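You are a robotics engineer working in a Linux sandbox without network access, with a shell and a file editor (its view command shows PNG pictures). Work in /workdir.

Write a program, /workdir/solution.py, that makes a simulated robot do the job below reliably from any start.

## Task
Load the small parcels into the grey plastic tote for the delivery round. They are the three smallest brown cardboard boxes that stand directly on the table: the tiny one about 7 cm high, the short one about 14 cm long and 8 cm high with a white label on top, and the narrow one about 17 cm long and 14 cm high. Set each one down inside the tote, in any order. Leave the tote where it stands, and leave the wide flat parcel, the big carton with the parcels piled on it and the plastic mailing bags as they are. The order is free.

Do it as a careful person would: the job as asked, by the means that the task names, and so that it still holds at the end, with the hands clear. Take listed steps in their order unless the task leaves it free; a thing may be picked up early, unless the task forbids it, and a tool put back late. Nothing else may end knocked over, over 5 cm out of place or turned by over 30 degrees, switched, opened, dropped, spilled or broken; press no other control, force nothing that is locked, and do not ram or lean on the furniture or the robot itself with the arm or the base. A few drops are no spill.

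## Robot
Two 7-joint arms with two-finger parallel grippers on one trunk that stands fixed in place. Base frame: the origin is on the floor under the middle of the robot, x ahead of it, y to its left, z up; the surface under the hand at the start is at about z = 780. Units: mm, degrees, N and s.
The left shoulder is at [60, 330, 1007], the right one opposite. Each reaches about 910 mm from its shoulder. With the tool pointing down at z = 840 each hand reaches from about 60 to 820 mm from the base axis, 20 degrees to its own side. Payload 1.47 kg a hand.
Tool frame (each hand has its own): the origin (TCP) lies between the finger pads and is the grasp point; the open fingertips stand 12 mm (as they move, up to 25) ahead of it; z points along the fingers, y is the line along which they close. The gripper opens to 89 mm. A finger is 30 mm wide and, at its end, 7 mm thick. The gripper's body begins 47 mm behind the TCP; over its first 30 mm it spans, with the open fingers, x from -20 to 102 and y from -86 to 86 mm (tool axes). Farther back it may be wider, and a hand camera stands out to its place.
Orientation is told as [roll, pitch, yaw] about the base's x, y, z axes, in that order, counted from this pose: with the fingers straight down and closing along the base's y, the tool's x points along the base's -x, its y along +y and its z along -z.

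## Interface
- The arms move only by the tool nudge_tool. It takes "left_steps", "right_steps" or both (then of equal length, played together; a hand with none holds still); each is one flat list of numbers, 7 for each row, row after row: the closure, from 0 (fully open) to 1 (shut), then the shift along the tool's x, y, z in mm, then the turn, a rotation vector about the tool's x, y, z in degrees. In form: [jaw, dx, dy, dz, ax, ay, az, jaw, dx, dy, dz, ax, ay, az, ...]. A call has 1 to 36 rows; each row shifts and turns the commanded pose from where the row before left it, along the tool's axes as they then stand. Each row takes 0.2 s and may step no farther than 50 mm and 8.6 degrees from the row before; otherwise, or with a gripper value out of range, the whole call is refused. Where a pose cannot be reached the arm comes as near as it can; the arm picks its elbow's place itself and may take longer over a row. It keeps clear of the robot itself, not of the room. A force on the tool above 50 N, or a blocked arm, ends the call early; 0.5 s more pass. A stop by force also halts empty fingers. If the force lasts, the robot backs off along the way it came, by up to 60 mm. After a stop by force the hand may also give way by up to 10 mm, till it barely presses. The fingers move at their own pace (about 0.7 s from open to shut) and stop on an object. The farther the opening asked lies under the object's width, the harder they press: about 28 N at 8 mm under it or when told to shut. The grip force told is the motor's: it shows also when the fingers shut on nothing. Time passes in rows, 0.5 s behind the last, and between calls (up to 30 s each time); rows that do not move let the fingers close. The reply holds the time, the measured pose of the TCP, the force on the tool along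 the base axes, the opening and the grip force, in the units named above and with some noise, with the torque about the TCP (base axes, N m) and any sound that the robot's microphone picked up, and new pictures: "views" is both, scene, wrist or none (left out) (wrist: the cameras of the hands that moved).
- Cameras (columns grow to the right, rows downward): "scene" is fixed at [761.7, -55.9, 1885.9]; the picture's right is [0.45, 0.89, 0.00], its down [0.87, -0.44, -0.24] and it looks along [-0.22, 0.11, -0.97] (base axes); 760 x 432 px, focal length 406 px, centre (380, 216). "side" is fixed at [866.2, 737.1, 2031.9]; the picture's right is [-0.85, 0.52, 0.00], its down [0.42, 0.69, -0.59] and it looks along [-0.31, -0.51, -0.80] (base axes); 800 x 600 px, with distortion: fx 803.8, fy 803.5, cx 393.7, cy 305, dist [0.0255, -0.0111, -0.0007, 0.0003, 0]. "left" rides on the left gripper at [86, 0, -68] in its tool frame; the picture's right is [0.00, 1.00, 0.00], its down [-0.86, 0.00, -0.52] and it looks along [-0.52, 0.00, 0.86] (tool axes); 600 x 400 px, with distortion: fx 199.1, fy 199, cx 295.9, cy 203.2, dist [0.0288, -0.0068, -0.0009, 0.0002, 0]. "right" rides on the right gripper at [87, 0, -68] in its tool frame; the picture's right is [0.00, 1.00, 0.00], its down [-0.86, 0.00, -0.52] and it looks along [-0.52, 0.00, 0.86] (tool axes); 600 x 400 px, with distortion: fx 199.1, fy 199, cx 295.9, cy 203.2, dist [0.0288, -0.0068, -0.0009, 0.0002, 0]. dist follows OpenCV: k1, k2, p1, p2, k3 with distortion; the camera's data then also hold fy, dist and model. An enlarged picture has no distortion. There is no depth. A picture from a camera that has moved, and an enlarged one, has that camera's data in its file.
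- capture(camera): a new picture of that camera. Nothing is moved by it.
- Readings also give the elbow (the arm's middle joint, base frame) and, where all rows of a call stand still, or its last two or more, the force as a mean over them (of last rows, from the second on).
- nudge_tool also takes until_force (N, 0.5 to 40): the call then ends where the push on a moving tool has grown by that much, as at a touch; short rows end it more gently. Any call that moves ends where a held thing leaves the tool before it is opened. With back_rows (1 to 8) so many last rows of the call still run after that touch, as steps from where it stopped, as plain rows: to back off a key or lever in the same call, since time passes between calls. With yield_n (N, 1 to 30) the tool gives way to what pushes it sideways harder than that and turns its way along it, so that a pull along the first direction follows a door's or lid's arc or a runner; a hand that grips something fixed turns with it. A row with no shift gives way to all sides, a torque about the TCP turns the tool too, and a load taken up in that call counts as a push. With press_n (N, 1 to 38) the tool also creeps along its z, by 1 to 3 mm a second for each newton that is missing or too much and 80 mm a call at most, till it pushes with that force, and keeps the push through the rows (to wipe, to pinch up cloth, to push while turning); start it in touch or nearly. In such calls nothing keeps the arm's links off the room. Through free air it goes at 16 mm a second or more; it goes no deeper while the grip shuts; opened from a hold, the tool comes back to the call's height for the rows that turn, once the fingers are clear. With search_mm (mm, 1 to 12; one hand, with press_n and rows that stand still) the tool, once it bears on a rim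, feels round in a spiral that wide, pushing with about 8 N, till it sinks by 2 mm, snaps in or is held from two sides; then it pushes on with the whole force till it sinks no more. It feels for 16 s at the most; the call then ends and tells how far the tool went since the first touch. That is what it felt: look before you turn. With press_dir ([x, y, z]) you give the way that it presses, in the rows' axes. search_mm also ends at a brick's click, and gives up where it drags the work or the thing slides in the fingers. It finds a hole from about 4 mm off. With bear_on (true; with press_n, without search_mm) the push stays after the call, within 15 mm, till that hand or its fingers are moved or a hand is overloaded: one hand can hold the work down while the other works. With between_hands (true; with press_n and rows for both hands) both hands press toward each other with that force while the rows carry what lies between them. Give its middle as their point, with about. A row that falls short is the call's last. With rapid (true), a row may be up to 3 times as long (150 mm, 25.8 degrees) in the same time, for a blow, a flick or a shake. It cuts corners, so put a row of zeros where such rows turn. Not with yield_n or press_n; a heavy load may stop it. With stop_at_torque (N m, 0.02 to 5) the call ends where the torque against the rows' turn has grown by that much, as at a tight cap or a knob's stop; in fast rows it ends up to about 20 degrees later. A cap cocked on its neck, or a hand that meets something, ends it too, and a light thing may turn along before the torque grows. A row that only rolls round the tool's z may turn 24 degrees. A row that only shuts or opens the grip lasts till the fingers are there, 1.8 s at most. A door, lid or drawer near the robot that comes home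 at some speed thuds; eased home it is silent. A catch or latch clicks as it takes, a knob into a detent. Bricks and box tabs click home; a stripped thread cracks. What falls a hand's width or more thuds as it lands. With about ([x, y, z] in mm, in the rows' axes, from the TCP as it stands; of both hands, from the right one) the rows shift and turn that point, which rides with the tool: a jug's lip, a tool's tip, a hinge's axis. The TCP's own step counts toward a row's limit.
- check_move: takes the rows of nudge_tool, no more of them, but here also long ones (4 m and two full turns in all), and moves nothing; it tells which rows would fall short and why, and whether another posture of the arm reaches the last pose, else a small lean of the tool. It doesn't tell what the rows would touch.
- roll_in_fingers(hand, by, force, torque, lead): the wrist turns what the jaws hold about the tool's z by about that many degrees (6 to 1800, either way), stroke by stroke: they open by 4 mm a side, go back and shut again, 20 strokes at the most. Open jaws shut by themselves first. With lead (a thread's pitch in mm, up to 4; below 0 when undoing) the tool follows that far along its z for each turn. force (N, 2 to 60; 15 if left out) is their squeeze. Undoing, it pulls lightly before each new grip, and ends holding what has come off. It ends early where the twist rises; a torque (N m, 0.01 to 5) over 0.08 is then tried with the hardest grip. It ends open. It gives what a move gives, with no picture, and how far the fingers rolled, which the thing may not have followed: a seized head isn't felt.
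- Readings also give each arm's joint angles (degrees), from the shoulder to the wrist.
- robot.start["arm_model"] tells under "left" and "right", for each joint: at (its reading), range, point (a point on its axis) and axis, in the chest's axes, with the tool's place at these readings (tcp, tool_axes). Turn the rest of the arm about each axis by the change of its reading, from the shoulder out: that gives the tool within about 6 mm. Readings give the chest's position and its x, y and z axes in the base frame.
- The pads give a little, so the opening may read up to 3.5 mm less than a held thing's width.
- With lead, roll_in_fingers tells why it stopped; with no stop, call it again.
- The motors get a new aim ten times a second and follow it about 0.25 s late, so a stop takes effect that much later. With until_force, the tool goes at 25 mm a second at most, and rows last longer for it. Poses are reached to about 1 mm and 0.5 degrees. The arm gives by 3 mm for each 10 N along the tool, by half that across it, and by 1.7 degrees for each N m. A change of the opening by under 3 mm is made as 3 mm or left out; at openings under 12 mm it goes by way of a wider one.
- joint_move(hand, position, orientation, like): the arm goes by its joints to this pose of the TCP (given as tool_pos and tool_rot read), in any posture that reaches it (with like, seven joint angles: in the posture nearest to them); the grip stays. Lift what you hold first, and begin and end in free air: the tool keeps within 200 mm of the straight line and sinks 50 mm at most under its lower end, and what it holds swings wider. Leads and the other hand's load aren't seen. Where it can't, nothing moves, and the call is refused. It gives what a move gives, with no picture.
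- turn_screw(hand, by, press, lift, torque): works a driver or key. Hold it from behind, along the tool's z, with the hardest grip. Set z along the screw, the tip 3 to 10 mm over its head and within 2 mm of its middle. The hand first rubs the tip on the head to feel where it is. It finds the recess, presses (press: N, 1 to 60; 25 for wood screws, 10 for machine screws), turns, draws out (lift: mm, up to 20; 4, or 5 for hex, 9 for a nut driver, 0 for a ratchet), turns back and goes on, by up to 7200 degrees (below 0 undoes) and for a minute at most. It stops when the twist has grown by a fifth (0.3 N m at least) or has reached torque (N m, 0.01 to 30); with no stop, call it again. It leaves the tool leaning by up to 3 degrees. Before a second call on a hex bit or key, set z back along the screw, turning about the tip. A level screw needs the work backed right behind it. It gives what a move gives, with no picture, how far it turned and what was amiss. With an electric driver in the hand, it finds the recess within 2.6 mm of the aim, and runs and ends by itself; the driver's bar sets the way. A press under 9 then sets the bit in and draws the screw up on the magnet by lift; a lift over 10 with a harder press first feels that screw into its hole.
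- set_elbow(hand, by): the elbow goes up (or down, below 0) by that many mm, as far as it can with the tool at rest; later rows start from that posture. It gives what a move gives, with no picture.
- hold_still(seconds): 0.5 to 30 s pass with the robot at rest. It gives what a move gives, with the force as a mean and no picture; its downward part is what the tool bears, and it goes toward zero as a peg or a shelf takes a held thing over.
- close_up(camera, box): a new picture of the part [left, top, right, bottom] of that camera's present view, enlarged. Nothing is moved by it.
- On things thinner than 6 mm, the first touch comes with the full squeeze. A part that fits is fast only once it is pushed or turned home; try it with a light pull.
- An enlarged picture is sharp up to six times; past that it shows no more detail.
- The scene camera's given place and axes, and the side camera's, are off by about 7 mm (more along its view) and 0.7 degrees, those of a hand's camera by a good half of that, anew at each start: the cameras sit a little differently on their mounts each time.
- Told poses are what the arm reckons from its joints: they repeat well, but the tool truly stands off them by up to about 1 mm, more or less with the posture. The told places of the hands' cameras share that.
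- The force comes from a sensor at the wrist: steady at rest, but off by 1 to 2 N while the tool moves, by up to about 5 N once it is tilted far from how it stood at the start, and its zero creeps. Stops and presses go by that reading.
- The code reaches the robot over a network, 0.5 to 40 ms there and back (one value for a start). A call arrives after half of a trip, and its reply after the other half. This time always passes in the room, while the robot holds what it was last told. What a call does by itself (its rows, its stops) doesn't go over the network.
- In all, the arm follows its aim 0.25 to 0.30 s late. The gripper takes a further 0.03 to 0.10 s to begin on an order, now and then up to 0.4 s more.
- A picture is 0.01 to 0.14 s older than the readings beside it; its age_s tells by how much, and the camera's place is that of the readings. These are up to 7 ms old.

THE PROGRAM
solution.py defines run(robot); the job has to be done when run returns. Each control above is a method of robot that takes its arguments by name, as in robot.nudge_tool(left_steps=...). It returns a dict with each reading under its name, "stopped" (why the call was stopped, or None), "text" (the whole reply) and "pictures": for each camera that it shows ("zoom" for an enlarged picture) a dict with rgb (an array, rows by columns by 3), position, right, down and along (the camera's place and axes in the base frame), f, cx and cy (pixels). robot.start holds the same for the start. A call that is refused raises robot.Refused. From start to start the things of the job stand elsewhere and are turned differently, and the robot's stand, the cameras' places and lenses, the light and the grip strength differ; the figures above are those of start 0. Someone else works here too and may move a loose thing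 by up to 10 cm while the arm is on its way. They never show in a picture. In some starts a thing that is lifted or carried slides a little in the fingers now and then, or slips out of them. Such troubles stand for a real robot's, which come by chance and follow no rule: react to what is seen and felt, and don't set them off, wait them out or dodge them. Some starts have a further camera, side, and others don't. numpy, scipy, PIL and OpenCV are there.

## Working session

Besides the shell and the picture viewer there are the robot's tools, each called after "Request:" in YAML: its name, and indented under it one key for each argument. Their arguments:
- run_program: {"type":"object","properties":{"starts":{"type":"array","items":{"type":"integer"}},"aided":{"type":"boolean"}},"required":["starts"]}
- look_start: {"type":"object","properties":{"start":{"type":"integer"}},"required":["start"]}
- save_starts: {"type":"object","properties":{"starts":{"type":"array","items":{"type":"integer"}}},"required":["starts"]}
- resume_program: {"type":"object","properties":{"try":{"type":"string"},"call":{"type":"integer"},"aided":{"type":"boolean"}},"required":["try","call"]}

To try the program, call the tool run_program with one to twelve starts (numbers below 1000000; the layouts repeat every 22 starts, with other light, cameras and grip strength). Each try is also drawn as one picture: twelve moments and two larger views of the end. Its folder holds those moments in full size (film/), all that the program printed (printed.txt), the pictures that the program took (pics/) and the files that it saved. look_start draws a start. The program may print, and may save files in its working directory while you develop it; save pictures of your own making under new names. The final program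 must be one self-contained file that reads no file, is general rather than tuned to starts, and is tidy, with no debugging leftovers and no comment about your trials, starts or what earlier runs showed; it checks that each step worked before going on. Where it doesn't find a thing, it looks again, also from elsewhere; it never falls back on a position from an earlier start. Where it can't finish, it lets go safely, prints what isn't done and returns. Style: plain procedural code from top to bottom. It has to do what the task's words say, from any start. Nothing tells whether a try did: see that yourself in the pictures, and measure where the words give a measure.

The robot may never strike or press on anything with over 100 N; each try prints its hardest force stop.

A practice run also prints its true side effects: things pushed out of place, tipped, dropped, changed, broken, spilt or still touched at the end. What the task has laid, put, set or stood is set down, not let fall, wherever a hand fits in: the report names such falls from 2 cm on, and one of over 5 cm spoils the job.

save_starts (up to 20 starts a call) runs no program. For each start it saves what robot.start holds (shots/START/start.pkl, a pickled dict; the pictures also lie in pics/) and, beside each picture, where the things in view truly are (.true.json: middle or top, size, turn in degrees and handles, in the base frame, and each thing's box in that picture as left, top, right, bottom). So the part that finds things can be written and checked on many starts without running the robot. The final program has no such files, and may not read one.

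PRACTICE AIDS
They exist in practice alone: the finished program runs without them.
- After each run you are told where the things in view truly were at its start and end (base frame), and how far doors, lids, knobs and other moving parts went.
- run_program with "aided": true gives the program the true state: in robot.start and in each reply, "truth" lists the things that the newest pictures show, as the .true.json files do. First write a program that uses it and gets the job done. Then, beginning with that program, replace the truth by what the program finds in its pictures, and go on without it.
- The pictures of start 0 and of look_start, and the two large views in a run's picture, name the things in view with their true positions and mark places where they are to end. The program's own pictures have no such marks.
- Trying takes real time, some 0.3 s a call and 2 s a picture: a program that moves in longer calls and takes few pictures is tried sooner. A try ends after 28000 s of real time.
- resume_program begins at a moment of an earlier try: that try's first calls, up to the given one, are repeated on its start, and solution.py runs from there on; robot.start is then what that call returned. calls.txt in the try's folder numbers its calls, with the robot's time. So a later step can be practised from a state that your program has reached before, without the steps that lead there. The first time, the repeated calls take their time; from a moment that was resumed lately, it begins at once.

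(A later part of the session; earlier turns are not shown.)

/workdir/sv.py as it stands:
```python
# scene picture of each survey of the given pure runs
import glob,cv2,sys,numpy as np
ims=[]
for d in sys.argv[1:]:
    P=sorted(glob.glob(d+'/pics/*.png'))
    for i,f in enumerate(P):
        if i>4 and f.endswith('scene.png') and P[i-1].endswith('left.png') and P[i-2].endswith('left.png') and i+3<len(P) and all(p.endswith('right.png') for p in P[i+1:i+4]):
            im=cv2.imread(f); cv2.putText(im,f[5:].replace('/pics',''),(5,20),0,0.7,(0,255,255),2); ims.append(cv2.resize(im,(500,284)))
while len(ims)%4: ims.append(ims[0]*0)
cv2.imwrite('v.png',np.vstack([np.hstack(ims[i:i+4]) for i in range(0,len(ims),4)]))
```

View /workdir/v.png

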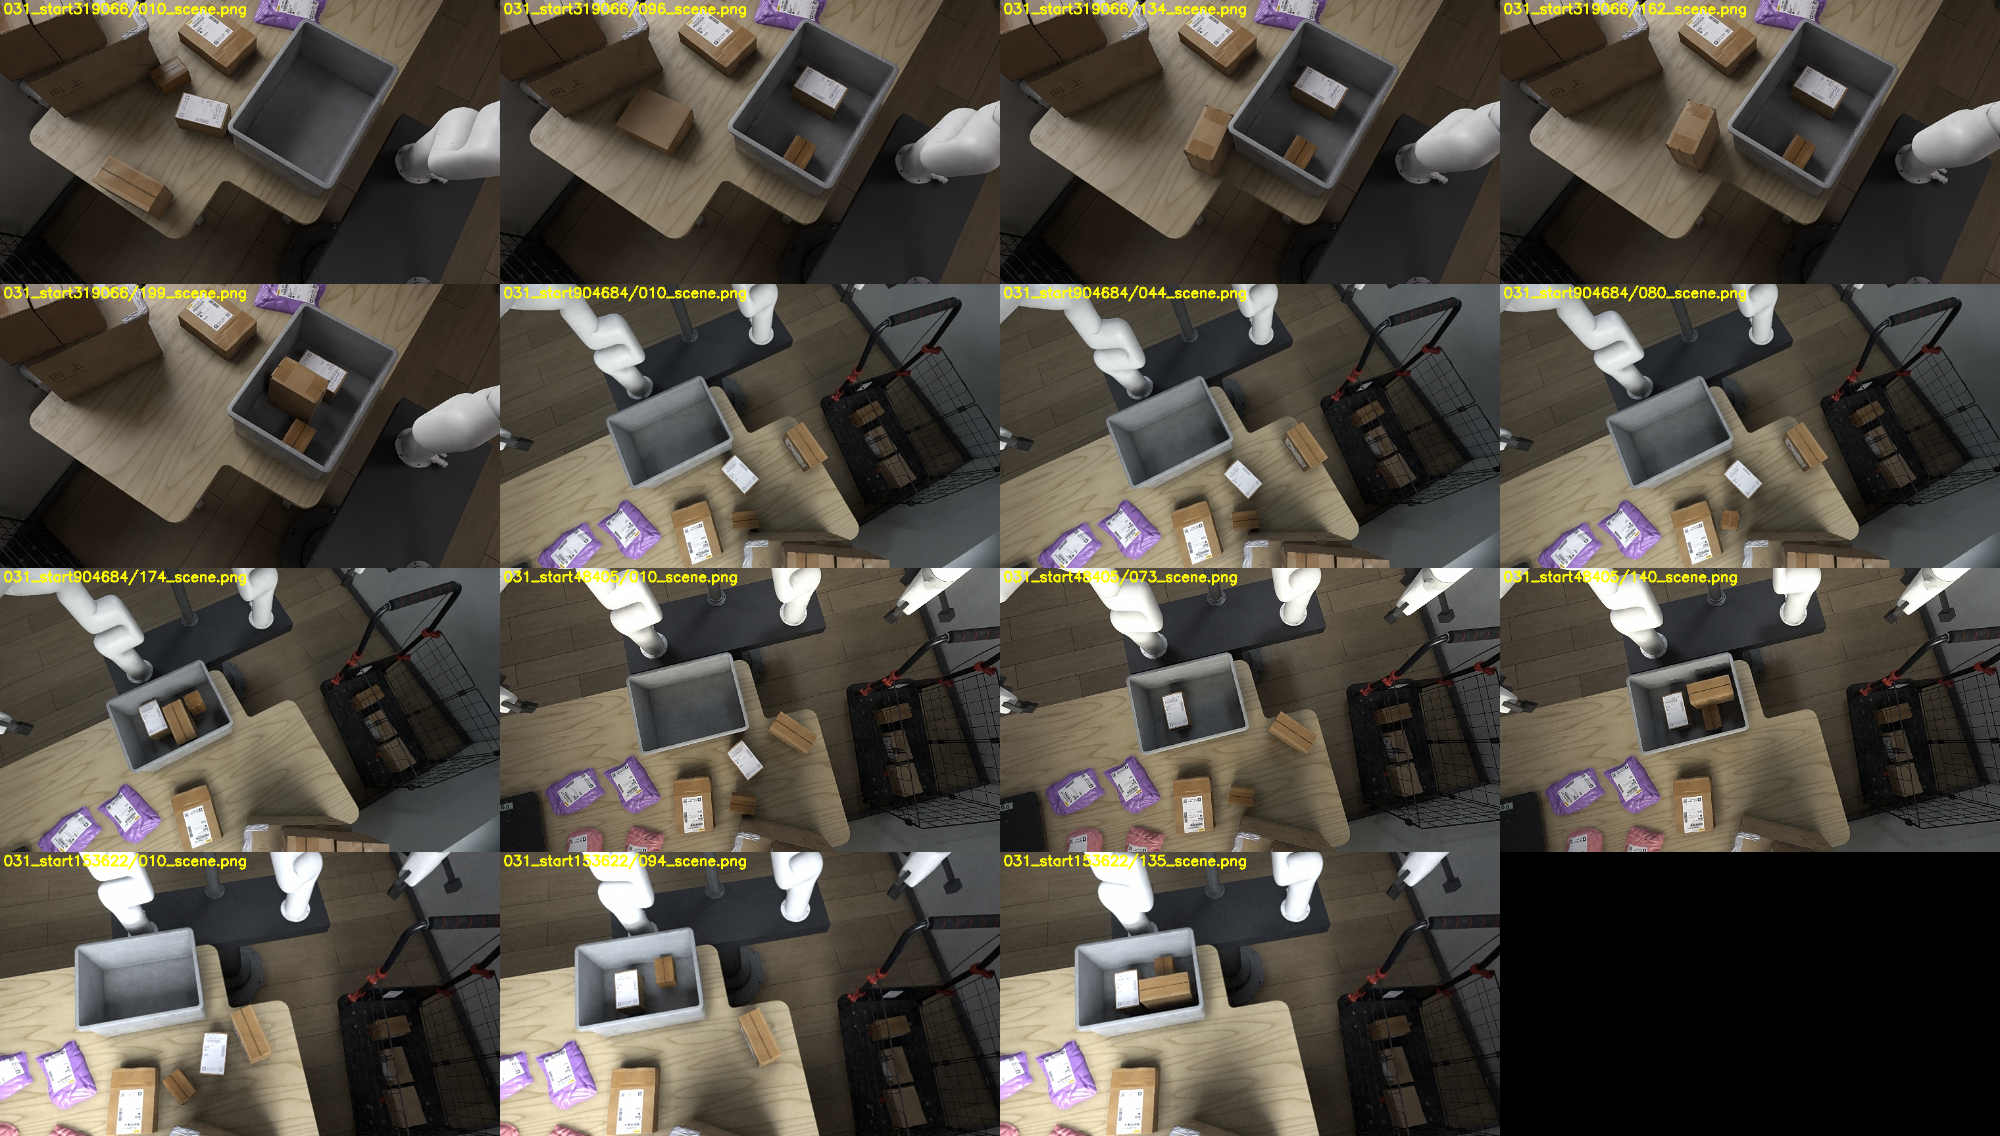

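Request:
run_program:
  starts: [14270,81365,647954,523514,942290,770796,897520,232748,236703,409554,374881,366100]

```text
start 14270: the program ran to its end; ended at 403 s after 145 calls; force stops 0; side effects: none; picture: runs/032_start14270/film.png
truly, at the start (base frame, mm): narrow parcel middle [692.0, 80.0, 849.0], turned 82.0 degrees; tote top [400.0, -300.0, 784.0], turned -90.0 degrees; short parcel middle [709.0, -130.0, 822.0], turned -6.0 degrees; tiny parcel middle [822.0, -198.0, 813.0], turned -111.0 degrees; tote box middle [400.0, -300.0, 870.0], turned -90.0 degrees; right elastic cord middle [426.0, 681.0, 744.0]
truly, at the end (base frame, mm): narrow parcel middle [424.0, -286.0, 853.0], turned 90.0 degrees; tote top [400.0, -300.0, 784.0], turned -90.0 degrees; short parcel middle [352.0, -381.0, 826.0], turned -90.0 degrees; tiny parcel middle [448.0, -202.0, 817.0], turned -180.0 degrees
The tiny parcel has left the fingers; looking for it again.
The narrow parcel has left the fingers; looking for it again.
All three parcels are set down in the tote.

start 81365: the program ran to its end; ended at 253 s after 93 calls; force stops 0; side effects: none; picture: runs/032_start81365/film.png
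truly, at the start (base frame, mm): narrow parcel middle [564.0, 125.0, 849.0], turned 154.0 degrees; tote top [400.0, -250.0, 784.0], turned -90.0 degrees; short parcel middle [675.0, -102.0, 822.0], turned -74.0 degrees; tiny parcel middle [822.0, -148.0, 813.0], turned -111.0 degrees; tote box middle [400.0, -250.0, 870.0], turned -90.0 degrees; right elastic cord middle [426.0, 731.0, 744.0]
truly, at the end (base frame, mm): narrow parcel middle [411.0, -238.0, 853.0], turned 90.0 degrees; tote top [400.0, -250.0, 784.0], turned -90.0 degrees; short parcel middle [412.0, -333.0, 826.0], turned -90.0 degrees; tiny parcel middle [363.0, -129.0, 817.0], turned -89.0 degrees
All three parcels are set down in the tote.

start 647954: the program ran to its end; ended at 247 s after 94 calls; force stops 0; side effects: none; picture: runs/032_start647954/film.png
truly, at the start (base frame, mm): narrow parcel middle [660.0, 137.0, 849.0], turned 57.0 degrees; tote top [365.0, -231.0, 784.0], turned 89.0 degrees; short parcel middle [739.0, -17.0, 822.0], turned 75.0 degrees; tiny parcel middle [711.0, -181.0, 813.0], turned 31.0 degrees; tote box middle [365.0, -231.0, 870.0], turned 89.0 degrees; right elastic cord middle [426.0, 731.0, 744.0]
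truly, at the end (base frame, mm): narrow parcel middle [403.0, -148.0, 853.0], turned -1.0 degrees; tote top [365.0, -231.0, 784.0], turned 89.0 degrees; short parcel middle [343.0, -301.0, 826.0], turned 89.0 degrees; tiny parcel middle [293.0, -169.0, 817.0], turned -1.0 degrees
All three parcels are set down in the tote.

start 523514: the program ran to its end; ended at 248 s after 95 calls; force stops 0; side effects: none; picture: runs/032_start523514/film.png
truly, at the start (base frame, mm): narrow parcel middle [614.0, 140.0, 849.0], turned 93.0 degrees; tote top [411.0, -343.0, 784.0], turned 2.0 degrees; short parcel middle [467.0, -72.0, 822.0], turned 77.0 degrees; tiny parcel middle [822.0, -198.0, 813.0], turned -111.0 degrees; tote box middle [411.0, -343.0, 870.0], turned 2.0 degrees; mailing bag middle [647.0, -625.0, 795.0], turned -70.0 degrees; wide flat parcel middle [776.0, -385.0, 811.0], turned -98.0 degrees
truly, at the end (base frame, mm): narrow parcel middle [497.0, -375.0, 853.0], turned 92.0 degrees; tote top [411.0, -343.0, 784.0], turned 2.0 degrees; short parcel middle [341.0, -345.0, 826.0], turned 2.0 degrees; tiny parcel middle [469.0, -265.0, 817.0], turned -88.0 degrees; tote box middle [411.0, -343.0, 870.0], turned 2.0 degrees
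All three parcels are set down in the tote.

start 942290: the program ran to its end; ended at 264 s after 95 calls; force stops 0; side effects: none; picture: runs/032_start942290/film.png
truly, at the start (base frame, mm): narrow parcel middle [632.0, 76.0, 849.0], turned 179.0 degrees; tote top [371.0, -218.0, 784.0], turned 88.0 degrees; short parcel middle [739.0, -84.0, 822.0], turned 6.0 degrees; tiny parcel middle [620.0, -234.0, 813.0], turned -169.0 degrees; tote box middle [371.0, -218.0, 870.0], turned 88.0 degrees; wide flat parcel middle [726.0, -385.0, 811.0], turned -98.0 degrees
truly, at the end (base frame, mm): narrow parcel middle [338.0, -134.0, 853.0], turned 88.0 degrees; tote top [371.0, -218.0, 784.0], turned 88.0 degrees; short parcel middle [418.0, -304.0, 826.0], turned -92.0 degrees; tiny parcel middle [338.0, -217.0, 817.0], turned 178.0 degrees
All three parcels are set down in the tote.

start 770796: the program ran to its end; ended at 248 s after 93 calls; force stops 0; side effects: none; picture: runs/032_start770796/film.png
truly, at the start (base frame, mm): narrow parcel middle [527.0, 175.0, 849.0], turned 163.0 degrees; tote top [376.0, -171.0, 784.0], turned 81.0 degrees; short parcel middle [758.0, 16.0, 822.0], turned -90.0 degrees; tiny parcel middle [776.0, -130.0, 813.0], turned 29.0 degrees; tote box middle [376.0, -171.0, 870.0], turned 81.0 degrees
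truly, at the end (base frame, mm): narrow parcel middle [381.0, -88.0, 853.0], turned 82.0 degrees; tote top [376.0, -171.0, 784.0], turned 81.0 degrees; short parcel middle [414.0, -262.0, 826.0], turned -98.0 degrees; tiny parcel middle [345.0, -168.0, 817.0], turned 171.0 degrees
All three parcels are set down in the tote.

start 897520: the program ran to its end; ended at 257 s after 94 calls; force stops 0; side effects: none; picture: runs/032_start897520/film.png
truly, at the start (base frame, mm): narrow parcel middle [632.0, 76.0, 849.0], turned 179.0 degrees; tote top [371.0, -218.0, 784.0], turned 88.0 degrees; short parcel middle [739.0, -84.0, 822.0], turned 6.0 degrees; tiny parcel middle [620.0, -234.0, 813.0], turned -169.0 degrees; tote box middle [371.0, -218.0, 870.0], turned 88.0 degrees; right elastic cord middle [376.0, 681.0, 744.0]
truly, at the end (base frame, mm): narrow parcel middle [413.0, -135.0, 853.0], turned 88.0 degrees; tote top [371.0, -218.0, 784.0], turned 88.0 degrees; short parcel middle [421.0, -302.0, 826.0], turned 88.0 degrees; tiny parcel middle [338.0, -217.0, 817.0], turned 177.0 degrees
All three parcels are set down in the tote.

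start 232748: the program ran to its end; ended at 398 s after 148 calls; force stops 0; side effects: none; picture: runs/032_start232748/film.png
truly, at the start (base frame, mm): narrow parcel middle [660.0, 137.0, 849.0], turned 57.0 degrees; tote top [365.0, -231.0, 784.0], turned 89.0 degrees; short parcel middle [739.0, -17.0, 822.0], turned 75.0 degrees; tiny parcel middle [711.0, -181.0, 813.0], turned 31.0 degrees; tote box middle [365.0, -231.0, 870.0], turned 89.0 degrees; right elastic cord middle [426.0, 731.0, 744.0]
truly, at the end (base frame, mm): narrow parcel middle [365.0, -159.0, 853.0], turned 89.0 degrees; tote top [365.0, -231.0, 784.0], turned 89.0 degrees; short parcel middle [402.0, -315.0, 826.0], turned -1.0 degrees; tiny parcel middle [307.0, -253.0, 817.0], turned -1.0 degrees
The tiny parcel has left the fingers; looking for it again.
The narrow parcel has left the fingers; looking for it again.
All three parcels are set down in the tote.

start 236703: the program ran to its end; ended at 253 s after 93 calls; force stops 0; side effects: none; picture: runs/032_start236703/film.png
truly, at the start (base frame, mm): narrow parcel middle [598.0, 156.0, 849.0], turned -48.0 degrees; tote top [400.0, -200.0, 784.0], turned -90.0 degrees; short parcel middle [655.0, -49.0, 822.0], turned -65.0 degrees; tiny parcel middle [822.0, -98.0, 813.0], turned -111.0 degrees; tote box middle [400.0, -200.0, 870.0], turned -90.0 degrees; right elastic cord middle [426.0, 781.0, 744.0]; wide flat parcel middle [776.0, -285.0, 811.0], turned -98.0 degrees
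truly, at the end (base frame, mm): narrow parcel middle [437.0, -185.0, 853.0], turned -90.0 degrees; tote top [400.0, -200.0, 784.0], turned -90.0 degrees; short parcel middle [413.0, -282.0, 826.0], turned -90.0 degrees; tiny parcel middle [365.0, -76.0, 817.0], turned -90.0 degrees
All three parcels are set down in the tote.

start 409554: the program ran to its end; ended at 324 s after 122 calls; force stops 0; side effects: none; picture: runs/032_start409554/film.png
truly, at the start (base frame, mm): narrow parcel middle [614.0, 140.0, 849.0], turned 93.0 degrees; tote top [411.0, -343.0, 784.0], turned 2.0 degrees; short parcel middle [467.0, -72.0, 822.0], turned 77.0 degrees; tiny parcel middle [822.0, -198.0, 813.0], turned -111.0 degrees; tote box middle [411.0, -343.0, 870.0], turned 2.0 degrees; right elastic cord middle [426.0, 681.0, 744.0]
truly, at the end (base frame, mm): narrow parcel middle [422.0, -306.0, 853.0], turned 2.0 degrees; tote top [411.0, -343.0, 784.0], turned 2.0 degrees; short parcel middle [331.0, -390.0, 826.0], turned 2.0 degrees; tiny parcel middle [535.0, -374.0, 817.0], turned -178.0 degrees; tote box middle [411.0, -343.0, 870.0], turned 2.0 degrees
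The short parcel has left the fingers; looking for it again.
All three parcels are set down in the tote.

start 374881: the program ran to its end; ended at 256 s after 96 calls; force stops 0; side effects: none; picture: runs/032_start374881/film.png
truly, at the start (base frame, mm): narrow parcel middle [581.0, 231.0, 849.0], turned -138.0 degrees; tote top [400.0, -200.0, 784.0], turned -90.0 degrees; short parcel middle [730.0, 10.0, 822.0], turned -101.0 degrees; tiny parcel middle [653.0, -120.0, 813.0], turned -169.0 degrees; tote box middle [400.0, -200.0, 870.0], turned -90.0 degrees; mailing bag middle [647.0, -525.0, 795.0], turned -70.0 degrees; wide flat parcel middle [776.0, -285.0, 811.0], turned -98.0 degrees
truly, at the end (base frame, mm): narrow parcel middle [437.0, -140.0, 853.0], turned -179.0 degrees; tote top [400.0, -200.0, 784.0], turned -90.0 degrees; short parcel middle [401.0, -273.0, 826.0], turned -90.0 degrees; tiny parcel middle [340.0, -141.0, 817.0], turned -180.0 degrees
All three parcels are set down in the tote.

start 366100: the program ran to its end; ended at 278 s after 96 calls; force stops 0; side effects: none; picture: runs/032_start366100/film.png
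truly, at the start (base frame, mm): narrow parcel middle [655.0, 176.0, 849.0], turned -141.0 degrees; tote top [400.0, -200.0, 784.0], turned -90.0 degrees; short parcel middle [668.0, -132.0, 822.0], turned 82.0 degrees; tiny parcel middle [822.0, -98.0, 813.0], turned -111.0 degrees; tote box middle [400.0, -200.0, 870.0], turned -90.0 degrees; mailing bag middle [647.0, -525.0, 795.0], turned -70.0 degrees; wide flat parcel middle [776.0, -285.0, 811.0], turned -98.0 degrees; right elastic cord middle [426.0, 782.0, 744.0]
truly, at the end (base frame, mm): narrow parcel middle [438.0, -128.0, 853.0], turned 180.0 degrees; tote top [400.0, -200.0, 784.0], turned -90.0 degrees; short parcel middle [369.0, -272.0, 826.0], turned 90.0 degrees; tiny parcel middle [330.0, -115.0, 817.0], turned 0.0 degrees
All three parcels are set down in the tote.
```

```bash
cd /workdir; python sv.py runs/032_start14270 runs/032_start232748 runs/032_start409554; for d in runs/03[012]_*; do cmp -s $d/solution.py solution.py || echo DIFF $d; done; cat runs/03[012]_*/printed.txt | sed 's/The [a-z]* parcel/The parcel/' | sort | uniq -c; grep -l "left the fingers" runs/03[012]_*/printed.txt | wc -l; grep -nE "open\(|pickle|truth|trace|import " solution.py
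```

```text
     36 All three parcels are set down in the tote.
     16 The parcel has left the fingers; looking for it again.
9
8:import collections
9:import contextlib
10:import itertools
12:import cv2
13:import numpy as np
14:from scipy.spatial.transform import Rotation
```

View /workdir/v.png

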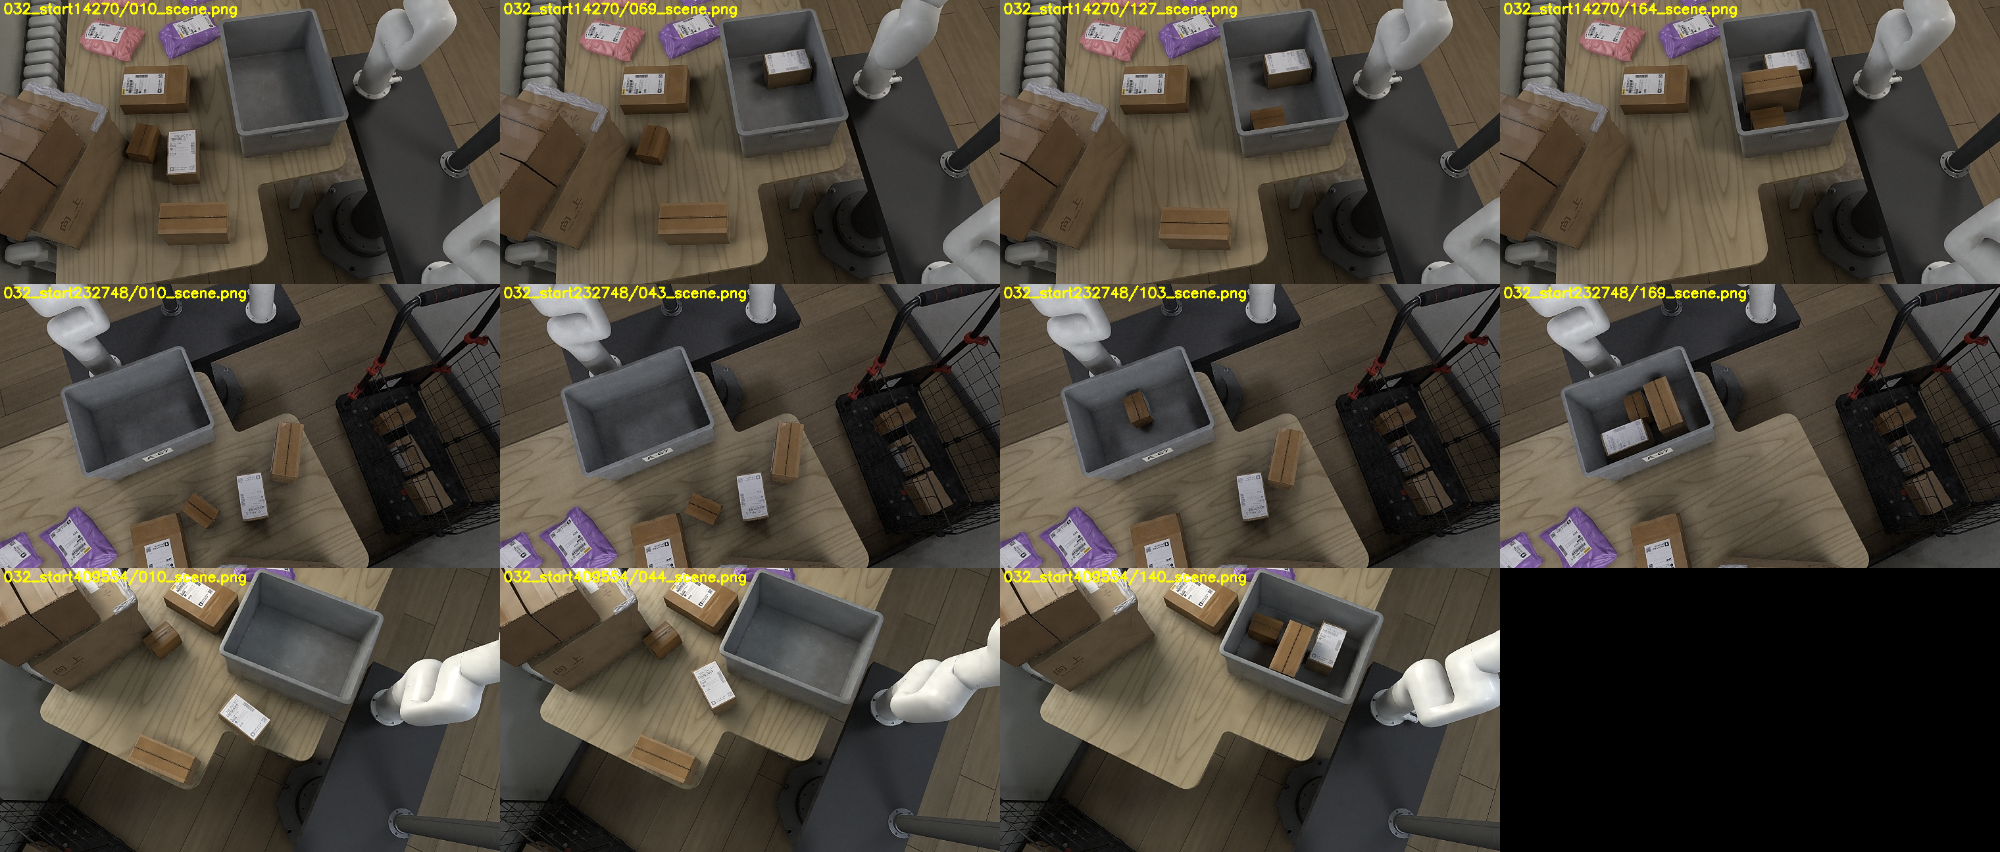

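View /workdir/runs/032_start366100/film.png

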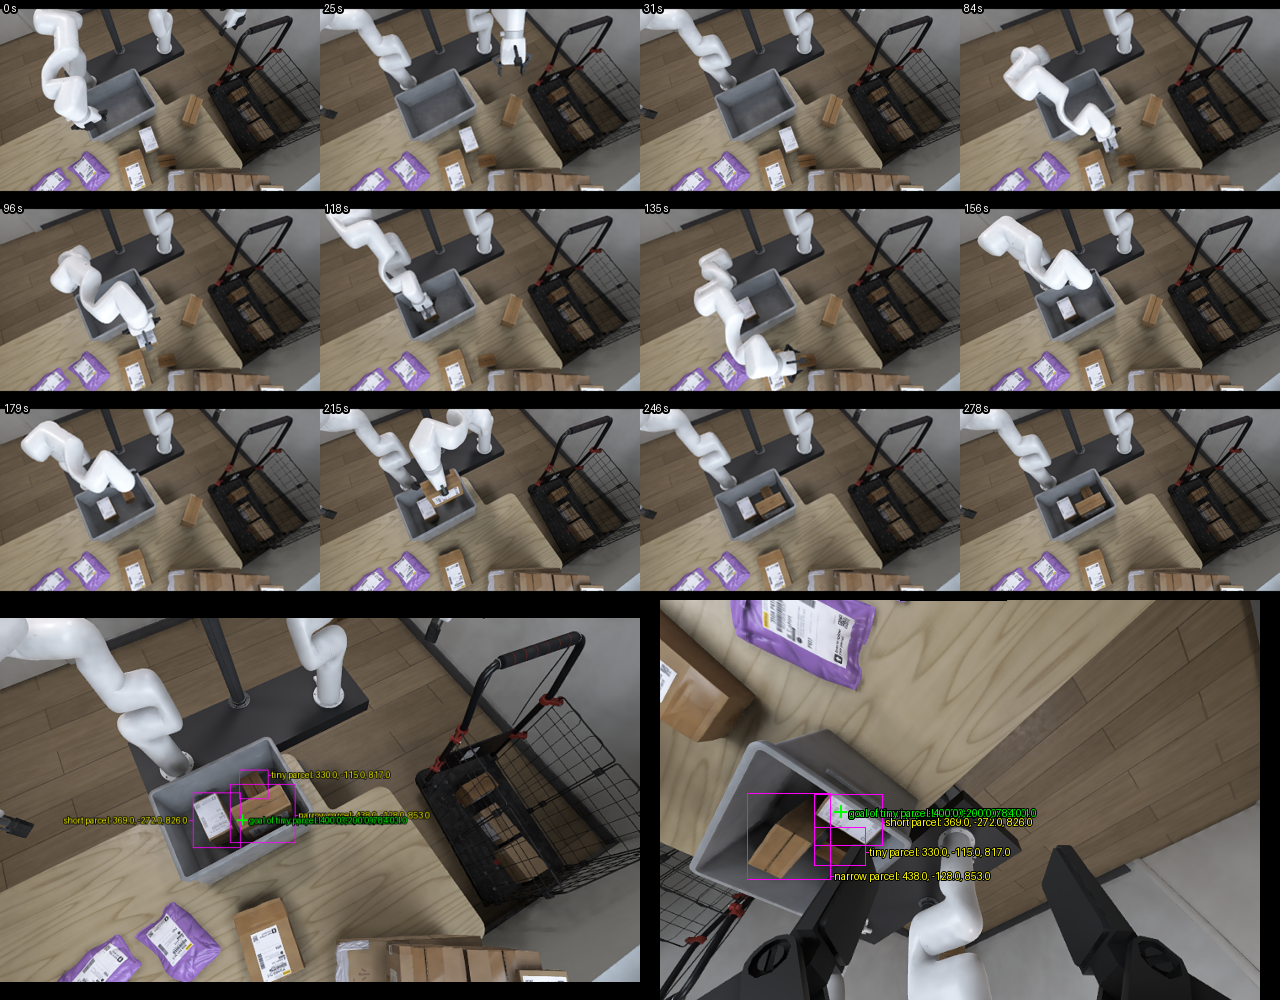

